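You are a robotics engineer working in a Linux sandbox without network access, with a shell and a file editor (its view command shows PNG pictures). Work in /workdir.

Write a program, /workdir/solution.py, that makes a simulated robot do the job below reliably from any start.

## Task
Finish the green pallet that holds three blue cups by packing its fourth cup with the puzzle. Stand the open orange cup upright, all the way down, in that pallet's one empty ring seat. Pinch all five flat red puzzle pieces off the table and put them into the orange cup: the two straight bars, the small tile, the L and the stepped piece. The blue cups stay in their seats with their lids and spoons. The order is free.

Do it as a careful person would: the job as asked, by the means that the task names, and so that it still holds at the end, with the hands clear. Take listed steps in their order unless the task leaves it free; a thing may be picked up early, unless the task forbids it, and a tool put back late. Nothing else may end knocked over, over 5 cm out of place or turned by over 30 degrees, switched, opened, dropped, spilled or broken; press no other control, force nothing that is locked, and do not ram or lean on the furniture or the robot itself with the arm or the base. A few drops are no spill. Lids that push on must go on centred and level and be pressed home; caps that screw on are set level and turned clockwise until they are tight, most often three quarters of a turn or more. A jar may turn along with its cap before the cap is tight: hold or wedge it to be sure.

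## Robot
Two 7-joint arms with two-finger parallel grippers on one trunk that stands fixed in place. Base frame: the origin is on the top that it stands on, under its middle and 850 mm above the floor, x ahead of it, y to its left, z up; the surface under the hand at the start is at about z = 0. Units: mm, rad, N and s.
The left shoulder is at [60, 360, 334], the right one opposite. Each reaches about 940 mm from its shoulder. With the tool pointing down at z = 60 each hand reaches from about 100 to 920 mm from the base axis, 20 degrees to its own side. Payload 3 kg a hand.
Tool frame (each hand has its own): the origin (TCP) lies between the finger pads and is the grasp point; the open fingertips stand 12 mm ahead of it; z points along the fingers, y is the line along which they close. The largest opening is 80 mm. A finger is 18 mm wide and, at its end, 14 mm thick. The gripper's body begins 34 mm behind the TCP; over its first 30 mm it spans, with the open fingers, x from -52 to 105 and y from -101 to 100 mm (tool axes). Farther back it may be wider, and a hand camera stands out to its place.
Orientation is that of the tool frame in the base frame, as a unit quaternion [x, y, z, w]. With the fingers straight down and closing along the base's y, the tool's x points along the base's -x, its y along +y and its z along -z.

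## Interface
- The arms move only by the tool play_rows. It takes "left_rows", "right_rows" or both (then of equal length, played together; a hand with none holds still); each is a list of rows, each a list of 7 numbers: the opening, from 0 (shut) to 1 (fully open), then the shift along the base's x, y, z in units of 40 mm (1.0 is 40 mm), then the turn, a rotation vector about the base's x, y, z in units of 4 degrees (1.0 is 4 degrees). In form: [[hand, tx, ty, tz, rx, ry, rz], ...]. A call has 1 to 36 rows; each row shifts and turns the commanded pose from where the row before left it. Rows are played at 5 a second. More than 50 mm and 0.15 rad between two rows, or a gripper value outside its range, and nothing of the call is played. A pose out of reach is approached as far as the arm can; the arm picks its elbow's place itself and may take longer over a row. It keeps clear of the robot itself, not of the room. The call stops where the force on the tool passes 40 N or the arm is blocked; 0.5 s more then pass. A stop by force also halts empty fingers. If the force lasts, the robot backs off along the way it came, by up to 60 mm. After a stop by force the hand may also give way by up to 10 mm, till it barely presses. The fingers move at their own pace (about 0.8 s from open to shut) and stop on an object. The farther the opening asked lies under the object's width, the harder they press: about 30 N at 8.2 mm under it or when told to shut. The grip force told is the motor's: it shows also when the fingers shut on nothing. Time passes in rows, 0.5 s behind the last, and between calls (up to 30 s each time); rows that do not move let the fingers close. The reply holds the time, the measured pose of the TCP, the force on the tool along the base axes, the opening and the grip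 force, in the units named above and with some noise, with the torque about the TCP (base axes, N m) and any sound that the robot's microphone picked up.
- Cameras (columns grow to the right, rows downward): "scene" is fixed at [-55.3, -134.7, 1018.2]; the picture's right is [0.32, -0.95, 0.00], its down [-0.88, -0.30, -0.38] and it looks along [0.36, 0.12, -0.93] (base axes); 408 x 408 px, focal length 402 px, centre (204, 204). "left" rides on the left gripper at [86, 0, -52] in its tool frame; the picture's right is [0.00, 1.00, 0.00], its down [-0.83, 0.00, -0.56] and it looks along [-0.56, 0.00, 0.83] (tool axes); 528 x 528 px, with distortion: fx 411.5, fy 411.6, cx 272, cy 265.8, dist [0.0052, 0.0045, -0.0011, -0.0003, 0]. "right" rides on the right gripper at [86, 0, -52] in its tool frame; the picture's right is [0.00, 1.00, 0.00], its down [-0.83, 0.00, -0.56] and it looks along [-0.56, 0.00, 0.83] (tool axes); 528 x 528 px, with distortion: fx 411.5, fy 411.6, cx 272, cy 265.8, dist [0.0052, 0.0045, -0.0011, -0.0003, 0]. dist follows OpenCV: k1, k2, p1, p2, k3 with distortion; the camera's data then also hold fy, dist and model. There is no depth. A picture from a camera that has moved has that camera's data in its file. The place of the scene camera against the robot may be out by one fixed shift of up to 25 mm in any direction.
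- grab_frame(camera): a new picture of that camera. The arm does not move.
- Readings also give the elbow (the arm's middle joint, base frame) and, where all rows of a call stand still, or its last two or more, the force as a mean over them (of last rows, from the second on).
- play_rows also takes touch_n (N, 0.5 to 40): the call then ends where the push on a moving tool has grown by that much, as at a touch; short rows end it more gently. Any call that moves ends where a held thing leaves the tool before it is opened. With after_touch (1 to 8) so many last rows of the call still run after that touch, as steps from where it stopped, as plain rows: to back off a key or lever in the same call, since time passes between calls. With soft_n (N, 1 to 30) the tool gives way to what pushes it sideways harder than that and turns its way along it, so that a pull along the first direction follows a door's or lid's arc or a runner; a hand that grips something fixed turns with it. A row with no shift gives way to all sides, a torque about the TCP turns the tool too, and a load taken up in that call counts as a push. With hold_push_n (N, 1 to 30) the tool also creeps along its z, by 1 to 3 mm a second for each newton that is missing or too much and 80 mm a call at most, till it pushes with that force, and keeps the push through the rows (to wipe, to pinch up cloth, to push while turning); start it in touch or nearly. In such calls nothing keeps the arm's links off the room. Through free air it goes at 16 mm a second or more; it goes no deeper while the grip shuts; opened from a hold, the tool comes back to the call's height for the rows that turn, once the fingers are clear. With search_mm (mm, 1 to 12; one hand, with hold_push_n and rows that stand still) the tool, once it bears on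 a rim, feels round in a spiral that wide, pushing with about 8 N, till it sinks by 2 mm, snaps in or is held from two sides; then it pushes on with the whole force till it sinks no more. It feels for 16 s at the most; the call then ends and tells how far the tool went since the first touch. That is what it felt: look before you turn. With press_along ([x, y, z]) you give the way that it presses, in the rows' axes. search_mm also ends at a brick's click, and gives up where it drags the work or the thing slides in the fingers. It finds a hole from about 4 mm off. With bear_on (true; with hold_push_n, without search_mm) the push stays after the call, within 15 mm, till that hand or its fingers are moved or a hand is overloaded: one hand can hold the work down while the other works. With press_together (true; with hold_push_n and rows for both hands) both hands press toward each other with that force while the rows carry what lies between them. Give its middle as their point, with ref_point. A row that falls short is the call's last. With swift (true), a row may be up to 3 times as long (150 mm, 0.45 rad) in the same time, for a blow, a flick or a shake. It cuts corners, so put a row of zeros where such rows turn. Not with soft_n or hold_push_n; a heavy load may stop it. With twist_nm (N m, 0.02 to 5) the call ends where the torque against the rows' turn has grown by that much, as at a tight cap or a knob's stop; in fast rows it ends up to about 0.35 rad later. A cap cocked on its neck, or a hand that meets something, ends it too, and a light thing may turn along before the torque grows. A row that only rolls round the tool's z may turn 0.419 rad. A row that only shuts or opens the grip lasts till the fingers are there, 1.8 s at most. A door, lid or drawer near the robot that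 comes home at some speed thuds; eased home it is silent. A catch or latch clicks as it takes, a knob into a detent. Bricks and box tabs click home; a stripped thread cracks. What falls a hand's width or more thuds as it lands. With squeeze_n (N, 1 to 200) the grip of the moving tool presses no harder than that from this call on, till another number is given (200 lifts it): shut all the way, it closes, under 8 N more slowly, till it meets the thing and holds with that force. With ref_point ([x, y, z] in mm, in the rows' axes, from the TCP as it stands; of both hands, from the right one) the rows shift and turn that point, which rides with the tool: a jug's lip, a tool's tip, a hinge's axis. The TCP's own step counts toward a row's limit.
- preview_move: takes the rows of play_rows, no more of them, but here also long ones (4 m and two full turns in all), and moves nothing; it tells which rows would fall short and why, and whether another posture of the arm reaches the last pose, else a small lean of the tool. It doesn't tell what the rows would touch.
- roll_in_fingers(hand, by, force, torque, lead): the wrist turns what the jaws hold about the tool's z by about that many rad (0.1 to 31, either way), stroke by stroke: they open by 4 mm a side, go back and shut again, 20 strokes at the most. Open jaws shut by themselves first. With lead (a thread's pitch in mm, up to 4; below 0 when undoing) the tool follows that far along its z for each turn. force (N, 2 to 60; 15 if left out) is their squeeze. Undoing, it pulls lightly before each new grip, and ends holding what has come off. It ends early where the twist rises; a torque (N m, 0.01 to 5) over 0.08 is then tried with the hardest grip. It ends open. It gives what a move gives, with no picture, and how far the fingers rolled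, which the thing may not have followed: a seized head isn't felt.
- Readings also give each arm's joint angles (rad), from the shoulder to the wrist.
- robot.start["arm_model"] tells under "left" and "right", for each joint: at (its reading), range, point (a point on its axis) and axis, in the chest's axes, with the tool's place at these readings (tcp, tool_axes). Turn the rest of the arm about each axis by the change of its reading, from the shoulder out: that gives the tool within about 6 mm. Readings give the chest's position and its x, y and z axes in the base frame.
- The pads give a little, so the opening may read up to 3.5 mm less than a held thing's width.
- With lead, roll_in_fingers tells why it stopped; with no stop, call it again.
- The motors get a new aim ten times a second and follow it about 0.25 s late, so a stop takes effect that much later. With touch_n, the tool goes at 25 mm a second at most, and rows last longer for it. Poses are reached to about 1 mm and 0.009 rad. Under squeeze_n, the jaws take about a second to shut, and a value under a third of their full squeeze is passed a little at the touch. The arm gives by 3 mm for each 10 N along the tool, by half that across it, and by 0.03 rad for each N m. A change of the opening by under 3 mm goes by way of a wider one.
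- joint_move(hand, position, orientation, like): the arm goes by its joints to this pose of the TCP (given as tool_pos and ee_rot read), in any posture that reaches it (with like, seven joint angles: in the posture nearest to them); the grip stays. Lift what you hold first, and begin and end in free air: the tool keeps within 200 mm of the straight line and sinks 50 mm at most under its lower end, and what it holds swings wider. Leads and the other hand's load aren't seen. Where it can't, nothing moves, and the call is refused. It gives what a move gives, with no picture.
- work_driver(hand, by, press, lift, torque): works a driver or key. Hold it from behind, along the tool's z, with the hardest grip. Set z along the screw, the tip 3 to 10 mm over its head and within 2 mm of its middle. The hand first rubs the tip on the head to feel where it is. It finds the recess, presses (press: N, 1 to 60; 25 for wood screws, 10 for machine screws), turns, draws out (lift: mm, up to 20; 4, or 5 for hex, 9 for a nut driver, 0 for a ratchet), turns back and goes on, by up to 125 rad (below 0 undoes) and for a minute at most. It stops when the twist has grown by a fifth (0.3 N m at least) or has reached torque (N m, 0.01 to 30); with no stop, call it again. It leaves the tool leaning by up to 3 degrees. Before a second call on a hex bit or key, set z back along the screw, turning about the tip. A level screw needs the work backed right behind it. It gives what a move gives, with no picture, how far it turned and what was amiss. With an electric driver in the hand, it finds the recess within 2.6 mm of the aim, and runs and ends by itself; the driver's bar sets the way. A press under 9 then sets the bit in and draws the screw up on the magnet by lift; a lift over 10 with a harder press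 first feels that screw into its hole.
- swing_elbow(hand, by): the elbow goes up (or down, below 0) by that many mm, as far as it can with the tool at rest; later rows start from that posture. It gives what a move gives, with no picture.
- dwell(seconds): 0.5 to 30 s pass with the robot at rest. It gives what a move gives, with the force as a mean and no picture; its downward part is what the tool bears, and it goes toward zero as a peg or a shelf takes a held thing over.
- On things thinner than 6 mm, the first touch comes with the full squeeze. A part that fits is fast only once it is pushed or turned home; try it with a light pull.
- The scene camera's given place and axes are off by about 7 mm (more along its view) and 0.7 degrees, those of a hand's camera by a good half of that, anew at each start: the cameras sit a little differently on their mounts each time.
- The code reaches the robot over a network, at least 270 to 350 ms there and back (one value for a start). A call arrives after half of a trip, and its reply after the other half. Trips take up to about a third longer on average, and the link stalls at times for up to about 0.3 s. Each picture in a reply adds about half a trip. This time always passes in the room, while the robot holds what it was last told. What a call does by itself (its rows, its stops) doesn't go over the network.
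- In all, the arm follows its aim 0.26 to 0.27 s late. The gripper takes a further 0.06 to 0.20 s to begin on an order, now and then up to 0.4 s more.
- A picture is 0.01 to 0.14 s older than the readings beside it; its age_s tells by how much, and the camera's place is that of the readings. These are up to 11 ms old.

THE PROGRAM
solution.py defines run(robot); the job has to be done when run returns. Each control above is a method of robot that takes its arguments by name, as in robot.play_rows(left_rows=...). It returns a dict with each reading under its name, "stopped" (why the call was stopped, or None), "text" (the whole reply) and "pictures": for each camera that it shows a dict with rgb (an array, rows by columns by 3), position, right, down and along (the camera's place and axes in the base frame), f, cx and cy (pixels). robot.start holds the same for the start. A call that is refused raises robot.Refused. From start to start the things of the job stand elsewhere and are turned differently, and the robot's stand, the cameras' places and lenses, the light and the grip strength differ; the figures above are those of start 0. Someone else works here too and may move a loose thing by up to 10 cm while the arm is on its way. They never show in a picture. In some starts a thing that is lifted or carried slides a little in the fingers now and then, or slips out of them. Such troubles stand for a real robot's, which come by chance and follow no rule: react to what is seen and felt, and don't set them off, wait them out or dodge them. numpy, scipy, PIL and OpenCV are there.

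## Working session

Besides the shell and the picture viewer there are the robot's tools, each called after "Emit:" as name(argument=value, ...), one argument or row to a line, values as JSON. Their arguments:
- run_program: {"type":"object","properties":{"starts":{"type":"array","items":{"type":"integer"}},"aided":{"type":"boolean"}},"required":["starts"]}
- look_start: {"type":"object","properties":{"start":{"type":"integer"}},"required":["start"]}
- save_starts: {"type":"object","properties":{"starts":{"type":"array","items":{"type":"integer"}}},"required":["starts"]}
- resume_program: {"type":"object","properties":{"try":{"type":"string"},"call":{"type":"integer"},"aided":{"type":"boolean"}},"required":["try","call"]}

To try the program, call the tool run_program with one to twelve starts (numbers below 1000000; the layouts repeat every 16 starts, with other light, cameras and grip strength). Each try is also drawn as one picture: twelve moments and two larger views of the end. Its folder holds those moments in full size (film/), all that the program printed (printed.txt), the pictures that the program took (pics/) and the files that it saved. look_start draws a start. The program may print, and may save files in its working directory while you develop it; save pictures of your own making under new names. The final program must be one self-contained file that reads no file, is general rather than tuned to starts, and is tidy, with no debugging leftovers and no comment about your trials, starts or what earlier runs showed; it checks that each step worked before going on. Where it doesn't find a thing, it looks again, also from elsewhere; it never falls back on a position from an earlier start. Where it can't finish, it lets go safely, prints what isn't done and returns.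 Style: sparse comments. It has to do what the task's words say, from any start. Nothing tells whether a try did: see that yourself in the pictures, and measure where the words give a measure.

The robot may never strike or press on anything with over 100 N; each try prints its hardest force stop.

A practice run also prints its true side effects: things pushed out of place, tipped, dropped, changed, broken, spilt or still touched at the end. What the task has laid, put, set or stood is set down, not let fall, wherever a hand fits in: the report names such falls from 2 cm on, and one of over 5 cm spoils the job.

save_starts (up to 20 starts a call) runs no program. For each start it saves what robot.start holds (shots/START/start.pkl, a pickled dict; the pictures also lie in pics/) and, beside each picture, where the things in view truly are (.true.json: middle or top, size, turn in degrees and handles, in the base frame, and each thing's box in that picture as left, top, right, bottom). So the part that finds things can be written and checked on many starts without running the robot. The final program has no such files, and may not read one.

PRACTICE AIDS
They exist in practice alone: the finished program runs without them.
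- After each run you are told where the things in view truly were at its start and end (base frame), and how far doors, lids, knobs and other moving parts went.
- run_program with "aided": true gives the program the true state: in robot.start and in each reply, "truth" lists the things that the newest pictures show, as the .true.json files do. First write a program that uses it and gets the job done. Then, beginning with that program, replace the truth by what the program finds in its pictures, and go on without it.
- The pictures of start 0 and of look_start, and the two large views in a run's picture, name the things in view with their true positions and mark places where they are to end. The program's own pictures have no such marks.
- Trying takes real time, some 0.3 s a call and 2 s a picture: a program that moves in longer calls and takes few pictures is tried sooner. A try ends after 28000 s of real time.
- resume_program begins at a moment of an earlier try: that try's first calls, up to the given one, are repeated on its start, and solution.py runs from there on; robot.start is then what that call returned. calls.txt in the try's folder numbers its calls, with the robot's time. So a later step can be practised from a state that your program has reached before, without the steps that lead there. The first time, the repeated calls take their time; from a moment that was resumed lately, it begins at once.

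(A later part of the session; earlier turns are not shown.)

Emit:
run_program(
  starts=[411,412,413,414,415,400,401,402,403,404,405,407],
)

```text
start 411: the program ran to its end; ended at 601 s after 237 calls; force stops 0; side effects: none; picture: runs/022_start411/film.png
truly, at the start (base frame, mm): cup middle [342.0, -169.0, 48.0], turned 88.0 degrees; loaded pallet front right seat top [453.0, 121.0, 27.0], turned -90.0 degrees; L-shaped puzzle piece middle [509.0, -158.0, 3.0], turned 4.0 degrees; stepped puzzle piece middle [664.0, -660.0, -5.0], turned -86.0 degrees; puzzle tile middle [255.0, -285.0, 3.0], turned -101.0 degrees; puzzle bar middle [420.0, -249.0, 3.0], turned -49.0 degrees; puzzle bar middle [556.0, -374.0, 3.0], turned 124.0 degrees; coffee spoon middle [596.0, 83.0, 92.0], turned -66.0 degrees; lid stopper middle [555.0, 111.0, 131.0], turned to 0.0 degrees (shut 0.0, open 80.0); cup lid middle [570.0, 124.0, 119.0], turned -54.0 degrees; cup middle [572.0, 115.0, 75.0], turned -54.0 degrees; suction tool middle [525.0, -558.0, 60.0], turned -152.0 degrees; cup lid middle [450.0, 225.0, 119.0], turned 141.0 degrees; lid stopper middle [459.0, 244.0, 131.0], turned to 0.0 degrees (shut 0.0, open 80.0); cup pallet middle [250.0, -555.0, 25.0], turned -90.0 degrees; cup pallet middle [510.0, 175.0, 25.0], turned -90.0 degrees
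truly, at the end (base frame, mm): cup middle [459.0, 128.0, 75.0], turned 47.0 degrees; L-shaped puzzle piece middle [455.0, 121.0, 50.0], turned 41.0 degrees; stepped puzzle piece middle [447.0, 124.0, 74.0], turned -40.0 degrees; puzzle tile middle [441.0, 131.0, 52.0], turned -114.0 degrees; puzzle bar middle [448.0, 120.0, 52.0], turned -32.0 degrees; puzzle bar middle [462.0, 130.0, 66.0], turned 138.0 degrees; lid stopper middle [555.0, 111.0, 131.0], turned to 0.0 degrees (shut 0.0, open 80.0); cup lid middle [570.0, 124.0, 119.0], turned -54.0 degrees; cup lid middle [450.0, 225.0, 119.0], turned 141.0 degrees; lid stopper middle [459.0, 244.0, 131.0], turned to 0.0 degrees (shut 0.0, open 80.0); coffee spoon middle [596.0, 83.0, 92.0], turned -61.0 degrees; lid stopper middle [578.0, 216.0, 131.0], turned to 0.0 degrees (shut 0.0, open 80.0); cup lid middle [565.0, 229.0, 119.0], turned 74.0 degrees; coffee spoon middle [415.0, 258.0, 92.0], turned 134.0 degrees; cup middle [572.0, 115.0, 75.0], turned -54.0 degrees; cup middle [446.0, 233.0, 75.0], turned 141.0 degrees
truly, parts that move: lid stopper turns from 0 (shut) to 80 (open) degrees: 0 at the start, 0 to 0 on the way, 0 at the end; lid stopper turns from 0 (shut) to 80 (open) degrees: 0 at the start, 0 to 0 on the way, 0 at the end; lid stopper turns from 0 (shut) to 80 (open) degrees: 0 at the start, 0 to 0 on the way, 0 at the end; lid stopper turns from 0 (shut) to 80 (open) degrees: 0 at the start, 0 to 0 on the way, 0 at the end
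Setback: a move ended early (stopped in row 11 (right hand): the held thing left the tool; the commanded pose is now the measured one)
Setback: the fingers touched something above the piece's foot
Setback: the fingers touched something above the piece's foot
Done: the cup is seated and holds the five red pieces.

start 412: the program ran to its end; ended at 348 s after 142 calls; force stops 0; side effects: none; picture: runs/022_start412/film.png
truly, at the start (base frame, mm): cup middle [307.0, 7.0, 48.0], turned 158.0 degrees; loaded pallet front right seat top [347.0, 140.0, 27.0], turned -90.0 degrees; L-shaped puzzle piece middle [291.0, -444.0, 3.0], turned 41.0 degrees; stepped puzzle piece middle [540.0, -466.0, 3.0], turned -148.0 degrees; puzzle tile middle [287.0, -173.0, 3.0], turned -75.0 degrees; puzzle bar middle [278.0, -252.0, 3.0], turned 100.0 degrees; puzzle bar middle [492.0, -181.0, 3.0], turned 109.0 degrees; coffee spoon middle [490.0, 102.0, 92.0], turned -66.0 degrees; lid stopper middle [449.0, 130.0, 131.0], turned to 0.0 degrees (shut 0.0, open 80.0); cup lid middle [464.0, 143.0, 119.0], turned -54.0 degrees; cup middle [466.0, 134.0, 75.0], turned -54.0 degrees; cup lid middle [459.0, 248.0, 119.0], turned 74.0 degrees; cup pallet middle [250.0, -605.0, 25.0], turned -90.0 degrees; suction tool middle [525.0, -608.0, 60.0], turned -152.0 degrees; cup middle [463.0, 256.0, 75.0], turned 74.0 degrees; cup pallet middle [404.0, 194.0, 25.0], turned -90.0 degrees
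truly, at the end (base frame, mm): cup middle [353.0, 147.0, 75.0], turned 42.0 degrees; loaded pallet front right seat top [347.0, 141.0, 27.0], turned -90.0 degrees; L-shaped puzzle piece middle [346.0, 140.0, 58.0], turned 112.0 degrees; stepped puzzle piece middle [349.0, 142.0, 52.0], turned -77.0 degrees; puzzle tile middle [344.0, 141.0, 46.0], turned -56.0 degrees; puzzle bar middle [345.0, 137.0, 40.0], turned 161.0 degrees; puzzle bar middle [347.0, 140.0, 34.0], turned 145.0 degrees; lid stopper middle [449.0, 130.0, 131.0], turned to 0.0 degrees (shut 0.0, open 80.0); cup lid middle [464.0, 143.0, 119.0], turned -54.0 degrees; cup lid middle [344.0, 244.0, 119.0], turned 141.0 degrees; lid stopper middle [353.0, 263.0, 131.0], turned to 0.0 degrees (shut 0.0, open 80.0); coffee spoon middle [490.0, 102.0, 92.0], turned -62.0 degrees; lid stopper middle [472.0, 235.0, 131.0], turned to 0.0 degrees (shut 0.0, open 80.0); cup lid middle [459.0, 248.0, 119.0], turned 74.0 degrees; coffee spoon middle [309.0, 277.0, 92.0], turned 133.0 degrees; cup middle [466.0, 134.0, 75.0], turned -54.0 degrees
truly, parts that move: lid stopper turns from 0 (shut) to 80 (open) degrees: 0 at the start, 0 to 0 on the way, 0 at the end; lid stopper turns from 0 (shut) to 80 (open) degrees: 0 at the start, 0 to 0 on the way, 0 at the end; lid stopper turns from 0 (shut) to 80 (open) degrees: 0 at the start, 0 to 0 on the way, 0 at the end; lid stopper turns from 0 (shut) to 80 (open) degrees: 0 at the start, 0 to 0 on the way, 0 at the end
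Done: the cup is seated and holds the five red pieces.

start 413: the program ran to its end; ended at 351 s after 146 calls; force stops 0; side effects: none; picture: runs/022_start413/film.png
truly, at the start (base frame, mm): cup middle [278.0, -65.0, 48.0], turned -92.0 degrees; loaded pallet front right seat top [403.0, 91.0, 27.0], turned -90.0 degrees; L-shaped puzzle piece middle [329.0, -321.0, 3.0], turned 64.0 degrees; stepped puzzle piece middle [470.0, -405.0, 3.0], turned -172.0 degrees; puzzle tile middle [528.0, -280.0, 3.0], turned -156.0 degrees; puzzle bar middle [381.0, -296.0, 3.0], turned 89.0 degrees; puzzle bar middle [455.0, -474.0, 3.0], turned -67.0 degrees; lid stopper middle [505.0, 81.0, 131.0], turned to 0.0 degrees (shut 0.0, open 80.0); coffee spoon middle [546.0, 53.0, 92.0], turned -66.0 degrees; cup lid middle [520.0, 94.0, 119.0], turned -54.0 degrees; suction tool middle [475.0, -608.0, 60.0], turned -152.0 degrees; cup middle [522.0, 85.0, 75.0], turned -54.0 degrees; lid stopper middle [528.0, 186.0, 131.0], turned to 0.0 degrees (shut 0.0, open 80.0); cup lid middle [515.0, 199.0, 119.0], turned 74.0 degrees; cup lid middle [400.0, 195.0, 119.0], turned 141.0 degrees; lid stopper middle [409.0, 214.0, 131.0], turned to 0.0 degrees (shut 0.0, open 80.0)
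truly, at the end (base frame, mm): cup middle [411.0, 90.0, 75.0], turned -29.0 degrees; loaded pallet front right seat top [403.0, 91.0, 27.0], turned -90.0 degrees; L-shaped puzzle piece middle [401.0, 90.0, 53.0], turned 104.0 degrees; stepped puzzle piece middle [403.0, 94.0, 40.0], turned -105.0 degrees; puzzle tile middle [409.0, 92.0, 46.0], turned -114.0 degrees; puzzle bar middle [405.0, 95.0, 59.0], turned -15.0 degrees; lid stopper middle [505.0, 81.0, 131.0], turned to 0.0 degrees (shut 0.0, open 80.0); cup lid middle [520.0, 94.0, 119.0], turned -54.0 degrees; cup lid middle [400.0, 195.0, 119.0], turned 141.0 degrees; lid stopper middle [409.0, 214.0, 131.0], turned to 0.0 degrees (shut 0.0, open 80.0); coffee spoon middle [546.0, 53.0, 92.0], turned -62.0 degrees; lid stopper middle [528.0, 186.0, 131.0], turned to 0.0 degrees (shut 0.0, open 80.0); cup lid middle [515.0, 199.0, 119.0], turned 74.0 degrees; coffee spoon middle [365.0, 228.0, 92.0], turned 133.0 degrees; cup middle [522.0, 85.0, 75.0], turned -54.0 degrees; cup middle [396.0, 203.0, 75.0], turned 141.0 degrees
truly, parts that move: lid stopper turns from 0 (shut) to 80 (open) degrees: 0 at the start, 0 to 0 on the way, 0 at the end; lid stopper turns from 0 (shut) to 80 (open) degrees: 0 at the start, 0 to 0 on the way, 0 at the end; lid stopper turns from 0 (shut) to 80 (open) degrees: 0 at the start, 0 to 0 on the way, 0 at the end; lid stopper turns from 0 (shut) to 80 (open) degrees: 0 at the start, 0 to 0 on the way, 0 at the end
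Done: the cup is seated and holds the five red pieces.

start 414: the program ran to its end; ended at 345 s after 139 calls; force stops 0; side effects: none; picture: runs/022_start414/film.png
truly, at the start (base frame, mm): cup middle [392.0, 98.0, 48.0], turned 74.0 degrees; loaded pallet front right seat top [453.0, 233.0, 27.0], turned -90.0 degrees; L-shaped puzzle piece middle [186.0, -181.0, 3.0], turned 94.0 degrees; stepped puzzle piece middle [338.0, -107.0, 3.0], turned -39.0 degrees; puzzle tile middle [450.0, -156.0, 3.0], turned -36.0 degrees; puzzle bar middle [604.0, -430.0, 3.0], turned 137.0 degrees; puzzle bar middle [452.0, -381.0, 3.0], turned -79.0 degrees; lid stopper middle [555.0, 223.0, 131.0], turned to 0.0 degrees (shut 0.0, open 80.0); coffee spoon middle [596.0, 195.0, 92.0], turned -66.0 degrees; cup lid middle [570.0, 236.0, 119.0], turned -54.0 degrees; suction tool middle [525.0, -558.0, 60.0], turned -152.0 degrees; cup middle [572.0, 227.0, 75.0], turned -54.0 degrees; lid stopper middle [578.0, 328.0, 131.0], turned to 0.0 degrees (shut 0.0, open 80.0); cup lid middle [450.0, 337.0, 119.0], turned 141.0 degrees; lid stopper middle [459.0, 356.0, 131.0], turned to 0.0 degrees (shut 0.0, open 80.0); cup lid middle [565.0, 341.0, 119.0], turned 74.0 degrees
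truly, at the end (base frame, mm): cup middle [459.0, 239.0, 75.0], turned 45.0 degrees; loaded pallet front right seat top [453.0, 233.0, 27.0], turned -90.0 degrees; L-shaped puzzle piece middle [453.0, 233.0, 53.0], turned 92.0 degrees; stepped puzzle piece middle [449.0, 233.0, 59.0], turned -15.0 degrees; puzzle tile middle [454.0, 233.0, 34.0], turned -18.0 degrees; puzzle bar middle [456.0, 231.0, 46.0], turned 163.0 degrees; puzzle bar middle [453.0, 232.0, 40.0], turned -18.0 degrees; lid stopper middle [555.0, 223.0, 131.0], turned to 0.0 degrees (shut 0.0, open 80.0); cup lid middle [570.0, 236.0, 119.0], turned -54.0 degrees; cup lid middle [450.0, 337.0, 119.0], turned 141.0 degrees; lid stopper middle [459.0, 356.0, 131.0], turned to 0.0 degrees (shut 0.0, open 80.0); coffee spoon middle [596.0, 195.0, 92.0], turned -62.0 degrees; lid stopper middle [578.0, 328.0, 131.0], turned to 0.0 degrees (shut 0.0, open 80.0); cup lid middle [565.0, 341.0, 119.0], turned 74.0 degrees; coffee spoon middle [415.0, 370.0, 92.0], turned 133.0 degrees; cup middle [572.0, 227.0, 75.0], turned -54.0 degrees
truly, parts that move: lid stopper turns from 0 (shut) to 80 (open) degrees: 0 at the start, 0 to 0 on the way, 0 at the end; lid stopper turns from 0 (shut) to 80 (open) degrees: 0 at the start, 0 to 0 on the way, 0 at the end; lid stopper turns from 0 (shut) to 80 (open) degrees: 0 at the start, 0 to 0 on the way, 0 at the end; lid stopper turns from 0 (shut) to 80 (open) degrees: 0 at the start, 0 to 0 on the way, 0 at the end
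Done: the cup is seated and holds the five red pieces.

start 415: the program ran to its end; ended at 437 s after 176 calls; force stops 0; side effects: none; picture: runs/022_start415/film.png
truly, at the start (base frame, mm): cup middle [280.0, -95.0, 48.0], turned -159.0 degrees; loaded pallet front right seat top [453.0, 71.0, 27.0], turned -90.0 degrees; L-shaped puzzle piece middle [409.0, -346.0, 3.0], turned 63.0 degrees; stepped puzzle piece middle [430.0, -719.0, 41.0], turned 166.0 degrees; puzzle tile middle [594.0, -556.0, 3.0], turned 57.0 degrees; puzzle bar middle [576.0, -265.0, 3.0], turned -92.0 degrees; puzzle bar middle [470.0, -307.0, 3.0], turned 24.0 degrees; lid stopper middle [555.0, 61.0, 131.0], turned to 0.0 degrees (shut 0.0, open 80.0); coffee spoon middle [596.0, 33.0, 92.0], turned -66.0 degrees; cup lid middle [570.0, 74.0, 119.0], turned -54.0 degrees; suction tool middle [525.0, -608.0, 60.0], turned -152.0 degrees; cup middle [572.0, 65.0, 75.0], turned -54.0 degrees; cup pallet middle [250.0, -605.0, 25.0], turned -90.0 degrees; cup lid middle [450.0, 175.0, 119.0], turned 141.0 degrees; cup middle [569.0, 187.0, 75.0], turned 74.0 degrees; cup pallet middle [510.0, 125.0, 25.0], turned -90.0 degrees
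truly, at the end (base frame, mm): cup middle [461.0, 78.0, 75.0], turned 46.0 degrees; loaded pallet front right seat top [453.0, 71.0, 27.0], turned -90.0 degrees; L-shaped puzzle piece middle [453.0, 67.0, 45.0], turned 133.0 degrees; stepped puzzle piece middle [457.0, 71.0, 50.0], turned -99.0 degrees; puzzle tile middle [462.0, 64.0, 60.0], turned -135.0 degrees; puzzle bar middle [458.0, 68.0, 56.0], turned -49.0 degrees; puzzle bar middle [454.0, 71.0, 34.0], turned 63.0 degrees; lid stopper middle [555.0, 61.0, 131.0], turned to 0.0 degrees (shut 0.0, open 80.0); cup lid middle [570.0, 74.0, 119.0], turned -54.0 degrees; cup lid middle [451.0, 175.0, 119.0], turned 141.0 degrees; lid stopper middle [459.0, 194.0, 131.0], turned to 0.0 degrees (shut 0.0, open 80.0); coffee spoon middle [596.0, 33.0, 92.0], turned -62.0 degrees; lid stopper middle [578.0, 166.0, 131.0], turned to 0.0 degrees (shut 0.0, open 80.0); cup lid middle [565.0, 179.0, 119.0], turned 74.0 degrees; coffee spoon middle [415.0, 208.0, 92.0], turned 133.0 degrees; cup middle [572.0, 65.0, 75.0], turned -54.0 degrees
truly, parts that move: lid stopper turns from 0 (shut) to 80 (open) degrees: 0 at the start, 0 to 0 on the way, 0 at the end; lid stopper turns from 0 (shut) to 80 (open) degrees: 0 at the start, 0 to 0 on the way, 0 at the end; lid stopper turns from 0 (shut) to 80 (open) degrees: 0 at the start, 0 to 0 on the way, 0 at the end; lid stopper turns from 0 (shut) to 80 (open) degrees: 0 at the start, 0 to 0 on the way, 0 at the end
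Setback: a move ended early (stopped in row 5 (right hand): the held thing left the tool; the commanded pose is now the measured one)
Setback: a move ended early (stopped in row 28 (right hand): the held thing left the tool; the commanded pose is now the measured one)
Done: the cup is seated and holds the five red pieces.

start 400: the program ran to its end; ended at 467 s after 199 calls; force stops 0; side effects: none; picture: runs/022_start400/film.png
truly, at the start (base frame, mm): cup middle [215.0, -57.0, 48.0], turned -48.0 degrees; loaded pallet front right seat top [239.0, 119.0, 27.0], turned -45.0 degrees; L-shaped puzzle piece middle [339.0, -80.0, 3.0], turned 62.0 degrees; stepped puzzle piece middle [397.0, -428.0, 3.0], turned -162.0 degrees; puzzle tile middle [378.0, -284.0, 3.0], turned -159.0 degrees; puzzle bar middle [497.0, -67.0, 3.0], turned -164.0 degrees; puzzle bar middle [562.0, -218.0, 3.0], turned -25.0 degrees; coffee spoon middle [367.0, 193.0, 92.0], turned -21.0 degrees; lid stopper middle [318.0, 183.0, 131.0], turned to 0.0 degrees (shut 0.0, open 80.0); cup lid middle [320.0, 204.0, 119.0], turned -9.0 degrees; cup pallet middle [569.0, -498.0, 25.0], turned -45.0 degrees; cup middle [327.0, 199.0, 75.0], turned -9.0 degrees; suction tool middle [766.0, -306.0, 60.0], turned -107.0 degrees; lid stopper middle [260.0, 275.0, 131.0], turned to 0.0 degrees (shut 0.0, open 80.0); puzzle tile middle [336.0, -237.0, 3.0], turned -45.0 degrees; cup lid middle [242.0, 275.0, 119.0], turned 119.0 degrees
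truly, at the end (base frame, mm): cup middle [238.0, 127.0, 75.0], turned 90.0 degrees; loaded pallet front right seat top [239.0, 119.0, 27.0], turned -45.0 degrees; L-shaped puzzle piece middle [236.0, 119.0, 46.0], turned 98.0 degrees; stepped puzzle piece middle [240.0, 119.0, 51.0], turned -81.0 degrees; puzzle tile middle [248.0, 117.0, 55.0], turned -97.0 degrees; puzzle bar middle [238.0, 119.0, 34.0], turned -146.0 degrees; puzzle bar middle [232.0, 120.0, 63.0], turned 25.0 degrees; lid stopper middle [318.0, 184.0, 131.0], turned to 0.0 degrees (shut 0.0, open 80.0); cup lid middle [320.0, 204.0, 119.0], turned -9.0 degrees; cup lid middle [163.0, 191.0, 119.0], turned -174.0 degrees; lid stopper middle [157.0, 210.0, 131.0], turned to 0.0 degrees (shut 0.0, open 80.0); coffee spoon middle [366.0, 193.0, 92.0], turned -16.0 degrees; lid stopper middle [260.0, 275.0, 131.0], turned to 0.0 degrees (shut 0.0, open 80.0); coffee spoon middle [115.0, 189.0, 92.0], turned 179.0 degrees; cup lid middle [242.0, 275.0, 119.0], turned 119.0 degrees; cup middle [327.0, 199.0, 75.0], turned -9.0 degrees
truly, parts that move: lid stopper turns from 0 (shut) to 80 (open) degrees: 0 at the start, 0 to 0 on the way, 0 at the end; lid stopper turns from 0 (shut) to 80 (open) degrees: 0 at the start, 0 to 0 on the way, 0 at the end; lid stopper turns from 0 (shut) to 80 (open) degrees: 0 at the start, 0 to 0 on the way, 0 at the end; lid stopper turns from 0 (shut) to 80 (open) degrees: 0 at the start, 0 to 0 on the way, 0 at the end
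Setback: the cup is not where it was
Setback: a move ended early (stopped in row 21 (right hand): the held thing left the tool; the commanded pose is now the measured one)
Done: the cup is seated and holds the five red pieces.

start 401: the program ran to its end; ended at 352 s after 141 calls; force stops 0; side effects: none; picture: runs/022_start401/film.png
truly, at the start (base frame, mm): cup middle [349.0, -34.0, 48.0], turned -4.0 degrees; loaded pallet front right seat top [453.0, 221.0, 27.0], turned -90.0 degrees; L-shaped puzzle piece middle [198.0, -124.0, 3.0], turned -86.0 degrees; stepped puzzle piece middle [248.0, -298.0, 3.0], turned -54.0 degrees; puzzle tile middle [540.0, -478.0, 3.0], turned 108.0 degrees; puzzle bar middle [573.0, -398.0, 3.0], turned -155.0 degrees; puzzle bar middle [445.0, -175.0, 3.0], turned 85.0 degrees; suction tool middle [524.0, -608.0, 60.0], turned -152.0 degrees; coffee spoon middle [596.0, 183.0, 92.0], turned -66.0 degrees; cup lid middle [570.0, 224.0, 119.0], turned -54.0 degrees; cup pallet middle [250.0, -605.0, 25.0], turned -90.0 degrees; cup middle [572.0, 215.0, 75.0], turned -54.0 degrees; puzzle tile middle [270.0, -99.0, 3.0], turned -90.0 degrees; lid stopper middle [578.0, 316.0, 131.0], turned to 0.0 degrees (shut 0.0, open 80.0)
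truly, at the end (base frame, mm): cup middle [460.0, 229.0, 75.0], turned 42.0 degrees; loaded pallet front right seat top [453.0, 221.0, 27.0], turned -90.0 degrees; L-shaped puzzle piece middle [457.0, 226.0, 58.0], turned -90.0 degrees; stepped puzzle piece middle [454.0, 224.0, 46.0], turned -19.0 degrees; puzzle tile middle [454.0, 225.0, 52.0], turned 159.0 degrees; puzzle bar middle [455.0, 223.0, 40.0], turned -100.0 degrees; puzzle bar middle [454.0, 222.0, 34.0], turned 132.0 degrees; lid stopper middle [555.0, 210.0, 131.0], turned to 0.0 degrees (shut 0.0, open 80.0); cup lid middle [570.0, 224.0, 119.0], turned -54.0 degrees; cup lid middle [451.0, 325.0, 119.0], turned 141.0 degrees; lid stopper middle [459.0, 344.0, 131.0], turned to 0.0 degrees (shut 0.0, open 80.0); coffee spoon middle [596.0, 183.0, 92.0], turned -62.0 degrees; lid stopper middle [578.0, 316.0, 131.0], turned to 0.0 degrees (shut 0.0, open 80.0); cup lid middle [565.0, 329.0, 119.0], turned 74.0 degrees; coffee spoon middle [415.0, 358.0, 92.0], turned 133.0 degrees; cup middle [572.0, 215.0, 75.0], turned -54.0 degrees
truly, parts that move: lid stopper turns from 0 (shut) to 80 (open) degrees: 0 at the start, 0 to 0 on the way, 0 at the end; lid stopper turns from 0 (shut) to 80 (open) degrees: 0 at the start, 0 to 0 on the way, 0 at the end; lid stopper turns from 0 (shut) to 80 (open) degrees: 0 at the start, 0 to 0 on the way, 0 at the end; lid stopper turns from 0 (shut) to 80 (open) degrees: 0 at the start, 0 to 0 on the way, 0 at the end
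Done: the cup is seated and holds the five red pieces.

start 402: the program ran to its end; ended at 356 s after 139 calls; force stops 0; side effects: none; picture: runs/022_start402/film.png
truly, at the start (base frame, mm): cup middle [411.0, -6.0, 48.0], turned -152.0 degrees; loaded pallet front right seat top [453.0, 234.0, 27.0], turned -90.0 degrees; L-shaped puzzle piece middle [376.0, -303.0, 3.0], turned 3.0 degrees; stepped puzzle piece middle [203.0, -235.0, 3.0], turned -72.0 degrees; puzzle tile middle [577.0, -353.0, 3.0], turned 100.0 degrees; puzzle bar middle [409.0, -185.0, 3.0], turned 133.0 degrees; puzzle bar middle [386.0, -420.0, 3.0], turned -36.0 degrees; coffee spoon middle [596.0, 196.0, 92.0], turned -66.0 degrees; suction tool middle [525.0, -558.0, 60.0], turned -152.0 degrees; lid stopper middle [555.0, 224.0, 131.0], turned to 0.0 degrees (shut 0.0, open 80.0); cup lid middle [570.0, 237.0, 119.0], turned -54.0 degrees; cup middle [572.0, 228.0, 75.0], turned -54.0 degrees; cup pallet middle [250.0, -555.0, 25.0], turned -90.0 degrees; cup lid middle [565.0, 342.0, 119.0], turned 74.0 degrees
truly, at the end (base frame, mm): cup middle [458.0, 239.0, 75.0], turned 44.0 degrees; loaded pallet front right seat top [453.0, 235.0, 27.0], turned -90.0 degrees; L-shaped puzzle piece middle [447.0, 235.0, 44.0], turned 51.0 degrees; stepped puzzle piece middle [454.0, 230.0, 59.0], turned -63.0 degrees; puzzle tile middle [458.0, 230.0, 50.0], turned 158.0 degrees; puzzle bar middle [453.0, 226.0, 45.0], turned -168.0 degrees; puzzle bar middle [459.0, 226.0, 63.0], turned 45.0 degrees; lid stopper middle [555.0, 224.0, 131.0], turned to 0.0 degrees (shut 0.0, open 80.0); cup lid middle [570.0, 237.0, 119.0], turned -54.0 degrees; cup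 lid middle [450.0, 338.0, 119.0], turned 141.0 degrees; lid stopper middle [459.0, 357.0, 131.0], turned to 0.0 degrees (shut 0.0, open 80.0); coffee spoon middle [596.0, 196.0, 92.0], turned -61.0 degrees; lid stopper middle [578.0, 329.0, 131.0], turned to 0.0 degrees (shut 0.0, open 80.0); cup lid middle [565.0, 342.0, 119.0], turned 74.0 degrees; coffee spoon middle [415.0, 371.0, 92.0], turned 134.0 degrees; cup middle [572.0, 228.0, 75.0], turned -54.0 degrees
truly, parts that move: lid stopper turns from 0 (shut) to 80 (open) degrees: 0 at the start, 0 to 0 on the way, 0 at the end; lid stopper turns from 0 (shut) to 80 (open) degrees: 0 at the start, 0 to 0 on the way, 0 at the end; lid stopper turns from 0 (shut) to 80 (open) degrees: 0 at the start, 0 to 0 on the way, 0 at the end; lid stopper turns from 0 (shut) to 80 (open) degrees: 0 at the start, 0 to 0 on the way, 0 at the end
Done: the cup is seated and holds the five red pieces.

start 403: the program ran to its end; ended at 356 s after 140 calls; force stops 0; side effects: none; picture: runs/022_start403/film.png
truly, at the start (base frame, mm): cup middle [361.0, -57.0, 48.0], turned 176.0 degrees; loaded pallet front right seat top [421.0, 190.0, 27.0], turned -90.0 degrees; L-shaped puzzle piece middle [429.0, -175.0, 3.0], turned 5.0 degrees; stepped puzzle piece middle [567.0, -439.0, 3.0], turned -136.0 degrees; puzzle tile middle [389.0, -439.0, 3.0], turned -7.0 degrees; puzzle bar middle [464.0, -402.0, 3.0], turned 133.0 degrees; puzzle bar middle [367.0, -207.0, 3.0], turned -5.0 degrees; suction tool middle [525.0, -558.0, 60.0], turned -152.0 degrees; cup pallet middle [250.0, -555.0, 25.0], turned -90.0 degrees; coffee spoon middle [564.0, 152.0, 92.0], turned -66.0 degrees; cup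 middle [540.0, 184.0, 75.0], turned -54.0 degrees; puzzle tile middle [238.0, -130.0, 3.0], turned -90.0 degrees
truly, at the end (base frame, mm): cup middle [427.0, 197.0, 75.0], turned 41.0 degrees; loaded pallet front right seat top [421.0, 191.0, 27.0], turned -90.0 degrees; L-shaped puzzle piece middle [423.0, 192.0, 44.0], turned 102.0 degrees; stepped puzzle piece middle [422.0, 188.0, 61.0], turned -80.0 degrees; puzzle tile middle [418.0, 183.0, 66.0], turned 62.0 degrees; puzzle bar middle [419.0, 188.0, 55.0], turned -146.0 degrees; puzzle bar middle [421.0, 186.0, 48.0], turned -4.0 degrees; lid stopper middle [523.0, 180.0, 131.0], turned to 0.0 degrees (shut 0.0, open 80.0); cup lid middle [538.0, 193.0, 119.0], turned -54.0 degrees; cup lid middle [418.0, 294.0, 119.0], turned 141.0 degrees; lid stopper middle [427.0, 313.0, 131.0], turned to 0.0 degrees (shut 0.0, open 80.0); coffee spoon middle [564.0, 152.0, 92.0], turned -62.0 degrees; lid stopper middle [546.0, 285.0, 131.0], turned to 0.0 degrees (shut 0.0, open 80.0); cup lid middle [533.0, 298.0, 119.0], turned 74.0 degrees; coffee spoon middle [383.0, 327.0, 92.0], turned 133.0 degrees; cup middle [540.0, 184.0, 75.0], turned -54.0 degrees
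truly, parts that move: lid stopper turns from 0 (shut) to 80 (open) degrees: 0 at the start, 0 to 0 on the way, 0 at the end; lid stopper turns from 0 (shut) to 80 (open) degrees: 0 at the start, 0 to 0 on the way, 0 at the end; lid stopper turns from 0 (shut) to 80 (open) degrees: 0 at the start, 0 to 0 on the way, 0 at the end; lid stopper turns from 0 (shut) to 80 (open) degrees: 0 at the start, 0 to 0 on the way, 0 at the end
Done: the cup is seated and holds the five red pieces.

start 404: the program ran to its end; ended at 360 s after 141 calls; force stops 0; side effects: none; picture: runs/022_start404/film.png
truly, at the start (base frame, mm): cup middle [440.0, -63.0, 48.0], turned -7.0 degrees; loaded pallet front right seat top [453.0, 86.0, 27.0], turned -90.0 degrees; L-shaped puzzle piece middle [261.0, -169.0, 3.0], turned -32.0 degrees; stepped puzzle piece middle [626.0, -584.0, 3.0], turned -177.0 degrees; puzzle tile middle [244.0, -458.0, 3.0], turned 41.0 degrees; puzzle bar middle [465.0, -547.0, 3.0], turned -165.0 degrees; puzzle bar middle [535.0, -541.0, 3.0], turned 70.0 degrees; lid stopper middle [555.0, 76.0, 131.0], turned to 0.0 degrees (shut 0.0, open 80.0); coffee spoon middle [596.0, 48.0, 92.0], turned -66.0 degrees; cup lid middle [570.0, 89.0, 119.0], turned -54.0 degrees; suction tool middle [525.0, -608.0, 60.0], turned -152.0 degrees; cup middle [572.0, 80.0, 75.0], turned -54.0 degrees; lid stopper middle [578.0, 181.0, 131.0], turned to 0.0 degrees (shut 0.0, open 80.0); cup lid middle [450.0, 190.0, 119.0], turned 141.0 degrees; lid stopper middle [459.0, 209.0, 131.0], turned to 0.0 degrees (shut 0.0, open 80.0); cup pallet middle [250.0, -605.0, 25.0], turned -90.0 degrees
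truly, at the end (base frame, mm): cup middle [459.0, 93.0, 75.0], turned 44.0 degrees; loaded pallet front right seat top [453.0, 87.0, 27.0], turned -90.0 degrees; L-shaped puzzle piece middle [453.0, 87.0, 52.0], turned -11.0 degrees; stepped puzzle piece middle [453.0, 88.0, 40.0], turned -122.0 degrees; puzzle tile middle [451.0, 93.0, 46.0], turned 110.0 degrees; puzzle bar middle [451.0, 88.0, 34.0], turned -113.0 degrees; puzzle bar middle [453.0, 86.0, 58.0], turned 152.0 degrees; lid stopper middle [555.0, 76.0, 131.0], turned to 0.0 degrees (shut 0.0, open 80.0); cup lid middle [570.0, 89.0, 119.0], turned -54.0 degrees; cup lid middle [450.0, 190.0, 119.0], turned 141.0 degrees; lid stopper middle [459.0, 209.0, 131.0], turned to 0.0 degrees (shut 0.0, open 80.0); coffee spoon middle [596.0, 48.0, 92.0], turned -62.0 degrees; lid stopper middle [578.0, 181.0, 131.0], turned to 0.0 degrees (shut 0.0, open 80.0); cup lid middle [565.0, 194.0, 119.0], turned 74.0 degrees; coffee spoon middle [415.0, 223.0, 92.0], turned 133.0 degrees; cup middle [572.0, 80.0, 75.0], turned -54.0 degrees
truly, parts that move: lid stopper turns from 0 (shut) to 80 (open) degrees: 0 at the start, 0 to 0 on the way, 0 at the end; lid stopper turns from 0 (shut) to 80 (open) degrees: 0 at the start, 0 to 0 on the way, 0 at the end; lid stopper turns from 0 (shut) to 80 (open) degrees: 0 at the start, 0 to 0 on the way, 0 at the end; lid stopper turns from 0 (shut) to 80 (open) degrees: 0 at the start, 0 to 0 on the way, 0 at the end
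Done: the cup is seated and holds the five red pieces.

start 405: the program ran to its end; ended at 333 s after 141 calls; force stops 0; side effects: none; picture: runs/022_start405/film.png
truly, at the start (base frame, mm): cup middle [310.0, -30.0, 48.0], turned -52.0 degrees; loaded pallet front right seat top [330.0, 190.0, 27.0], turned -90.0 degrees; L-shaped puzzle piece middle [196.0, -303.0, 3.0], turned 13.0 degrees; stepped puzzle piece middle [254.0, -134.0, 3.0], turned -52.0 degrees; puzzle tile middle [110.0, -195.0, 3.0], turned 175.0 degrees; puzzle bar middle [624.0, -163.0, 3.0], turned -114.0 degrees; puzzle bar middle [361.0, -306.0, 3.0], turned -106.0 degrees; lid stopper middle [455.0, 285.0, 131.0], turned to 0.0 degrees (shut 0.0, open 80.0); cup lid middle [442.0, 298.0, 119.0], turned 74.0 degrees; cup lid middle [447.0, 193.0, 119.0], turned -54.0 degrees; lid stopper middle [432.0, 180.0, 131.0], turned to 0.0 degrees (shut 0.0, open 80.0); coffee spoon middle [473.0, 152.0, 92.0], turned -66.0 degrees; lid stopper middle [336.0, 313.0, 131.0], turned to 0.0 degrees (shut 0.0, open 80.0); cup middle [449.0, 184.0, 75.0], turned -54.0 degrees; cup lid middle [327.0, 294.0, 119.0], turned 141.0 degrees; rail carriage middle [774.0, 560.0, 164.0], slid to 0.0 (shut 0.0, open 300.0)
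truly, at the end (base frame, mm): cup middle [337.0, 185.0, 75.0], turned -46.0 degrees; loaded pallet front right seat top [330.0, 191.0, 27.0], turned -90.0 degrees; L-shaped puzzle piece middle [331.0, 191.0, 52.0], turned 54.0 degrees; stepped puzzle piece middle [329.0, 190.0, 40.0], turned -34.0 degrees; puzzle tile middle [333.0, 192.0, 58.0], turned 169.0 degrees; puzzle bar middle [329.0, 189.0, 46.0], turned -70.0 degrees; lid stopper middle [432.0, 180.0, 131.0], turned to 0.0 degrees (shut 0.0, open 80.0); cup lid middle [447.0, 193.0, 119.0], turned -54.0 degrees; cup lid middle [327.0, 294.0, 119.0], turned 141.0 degrees; lid stopper middle [336.0, 313.0, 131.0], turned to 0.0 degrees (shut 0.0, open 80.0); coffee spoon middle [473.0, 152.0, 92.0], turned -62.0 degrees; lid stopper middle [455.0, 285.0, 131.0], turned to 0.0 degrees (shut 0.0, open 80.0); cup lid middle [442.0, 298.0, 119.0], turned 74.0 degrees; coffee spoon middle [292.0, 327.0, 92.0], turned 133.0 degrees; cup middle [449.0, 184.0, 75.0], turned -54.0 degrees; cup middle [323.0, 302.0, 75.0], turned 141.0 degrees
truly, parts that move: lid stopper turns from 0 (shut) to 80 (open) degrees: 0 at the start, 0 to 0 on the way, 0 at the end; lid stopper turns from 0 (shut) to 80 (open) degrees: 0 at the start, 0 to 0 on the way, 0 at the end; lid stopper turns from 0 (shut) to 80 (open) degrees: 0 at the start, 0 to 0 on the way, 0 at the end; rail carriage slides from 0 (shut) to 300 (open) mm: 0 at the start, 0 to 0 on the way, 0 at the end; lid stopper turns from 0 (shut) to 80 (open) degrees: 0 at the start, 0 to 0 on the way, 0 at the end
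Done: the cup is seated and holds the five red pieces.

start 407: the program ran to its end; ended at 417 s after 180 calls; force stops 0; side effects: none; picture: runs/022_start407/film.png
truly, at the start (base frame, mm): cup middle [298.0, 26.0, 48.0], turned 72.0 degrees; loaded pallet front right seat top [453.0, 232.0, 27.0], turned -90.0 degrees; L-shaped puzzle piece middle [198.0, -333.0, 3.0], turned 30.0 degrees; stepped puzzle piece middle [566.0, -285.0, 3.0], turned -50.0 degrees; puzzle tile middle [316.0, -359.0, 3.0], turned 159.0 degrees; puzzle bar middle [564.0, -24.0, 3.0], turned 88.0 degrees; puzzle bar middle [486.0, -234.0, 3.0], turned -116.0 degrees; lid stopper middle [555.0, 222.0, 131.0], turned to 0.0 degrees (shut 0.0, open 80.0); coffee spoon middle [596.0, 194.0, 92.0], turned -66.0 degrees; cup lid middle [570.0, 235.0, 119.0], turned -54.0 degrees; lid stopper middle [578.0, 327.0, 131.0], turned to 0.0 degrees (shut 0.0, open 80.0); cup middle [572.0, 226.0, 75.0], turned -54.0 degrees; suction tool middle [525.0, -558.0, 60.0], turned -152.0 degrees; cup lid middle [565.0, 340.0, 119.0], turned 74.0 degrees; cup pallet middle [250.0, -555.0, 25.0], turned -90.0 degrees; cup lid middle [450.0, 336.0, 119.0], turned 141.0 degrees
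truly, at the end (base frame, mm): cup middle [460.0, 240.0, 75.0], turned 46.0 degrees; loaded pallet front right seat top [453.0, 232.0, 27.0], turned -90.0 degrees; L-shaped puzzle piece middle [453.0, 234.0, 58.0], turned 69.0 degrees; stepped puzzle piece middle [454.0, 232.0, 46.0], turned -9.0 degrees; puzzle tile middle [456.0, 232.0, 52.0], turned -130.0 degrees; puzzle bar middle [456.0, 233.0, 40.0], turned 132.0 degrees; lid stopper middle [555.0, 222.0, 131.0], turned to 0.0 degrees (shut 0.0, open 80.0); cup lid middle [570.0, 235.0, 119.0], turned -54.0 degrees; cup lid middle [450.0, 336.0, 119.0], turned 141.0 degrees; lid stopper middle [459.0, 355.0, 131.0], turned to 0.0 degrees (shut 0.0, open 80.0); coffee spoon middle [596.0, 194.0, 92.0], turned -62.0 degrees; lid stopper middle [578.0, 327.0, 131.0], turned to 0.0 degrees (shut 0.0, open 80.0); cup lid middle [565.0, 340.0, 119.0], turned 74.0 degrees; coffee spoon middle [415.0, 369.0, 92.0], turned 133.0 degrees; cup middle [572.0, 226.0, 75.0], turned -54.0 degrees; cup middle [446.0, 344.0, 75.0], turned 141.0 degrees
truly, parts that move: lid stopper turns from 0 (shut) to 80 (open) degrees: 0 at the start, 0 to 0 on the way, 0 at the end; lid stopper turns from 0 (shut) to 80 (open) degrees: 0 at the start, 0 to 0 on the way, 0 at the end; lid stopper turns from 0 (shut) to 80 (open) degrees: 0 at the start, 0 to 0 on the way, 0 at the end; lid stopper turns from 0 (shut) to 80 (open) degrees: 0 at the start, 0 to 0 on the way, 0 at the end
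Setback: a move ended early (None)
Done: the cup is seated and holds the five red pieces.
```

```bash
cd /workdir; ls; grep -n -B6 '!!' runs/022_start407/log.txt | cut -c1-260
```

```text
calib0.py
dev.py
dev_drop.py
e1.py
e2.py
e3.py
e4.py
e5.py
e6.py
ed.py
geo.py
kin0.py
lg.sh
lib0.py
lq.sh
main.py
mk.sh
mont.py
ov.py
pics
pvsum.py
runs
s_only.py
shots
solution.py
start0
sweep.py
t1.py
t10.py
t11.py
t2.py
t3.py
t4.py
t5.py
t6.py
t7.py
t8.py
t9.py
t_off.py
tl.py
tmp
tri.py
tri2.py
240-[108   268s  421r] >> pick_piece
241-[109   274s  426r] play r 19 {'touch_n': 3.0} [ 211.1 -325.1   20.8] [30.  35.2 -0.2] F [-0.6, -0.4, -0.4] gap 45.0 q [ 0.65  0.2  -0.29  3.01 -0.09  0.55 -0.08] 
242-[110   276s  428r] play r 6 {'touch_n': 3.0} [ 210.6 -325.1   16.2] [30.  35.2 -0.2] F [-0.2, 0.7, 0.2] gap 45.0 q [ 0.65  0.22 -0.28  3.01 -0.08  0.53 -0.09] 
243-[111   278s  430r] play r 3 {'squeeze_n': 25.0} [ 210.6 -325.1   16.2] [30.1 35.3 -0.2] F [-0.6, -0.8, 0.0] gap 30.1 q [ 0.65  0.22 -0.28  3.01 -0.08  0.53 -0.09] 
244-[112   279s  432r] play r 6  [ 210.5 -325.5   20.8] [30.1 35.3 -0.2] F [-0.7, 0.5, -0.9] gap 30.1 q [ 0.65  0.2  -0.29  3.01 -0.1   0.55 -0.08] 
245-[113   281s  434r] play r 3  [ 210.6 -325.5   20.7] [30.1 35.3 -0.2] F [0.5, 0.2, -0.1] gap 30.1 q [ 0.65  0.2  -0.29  3.01 -0.1   0.55 -0.08] 
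246:[113   281s  434r] !! pick_piece a move ended early (None)
```

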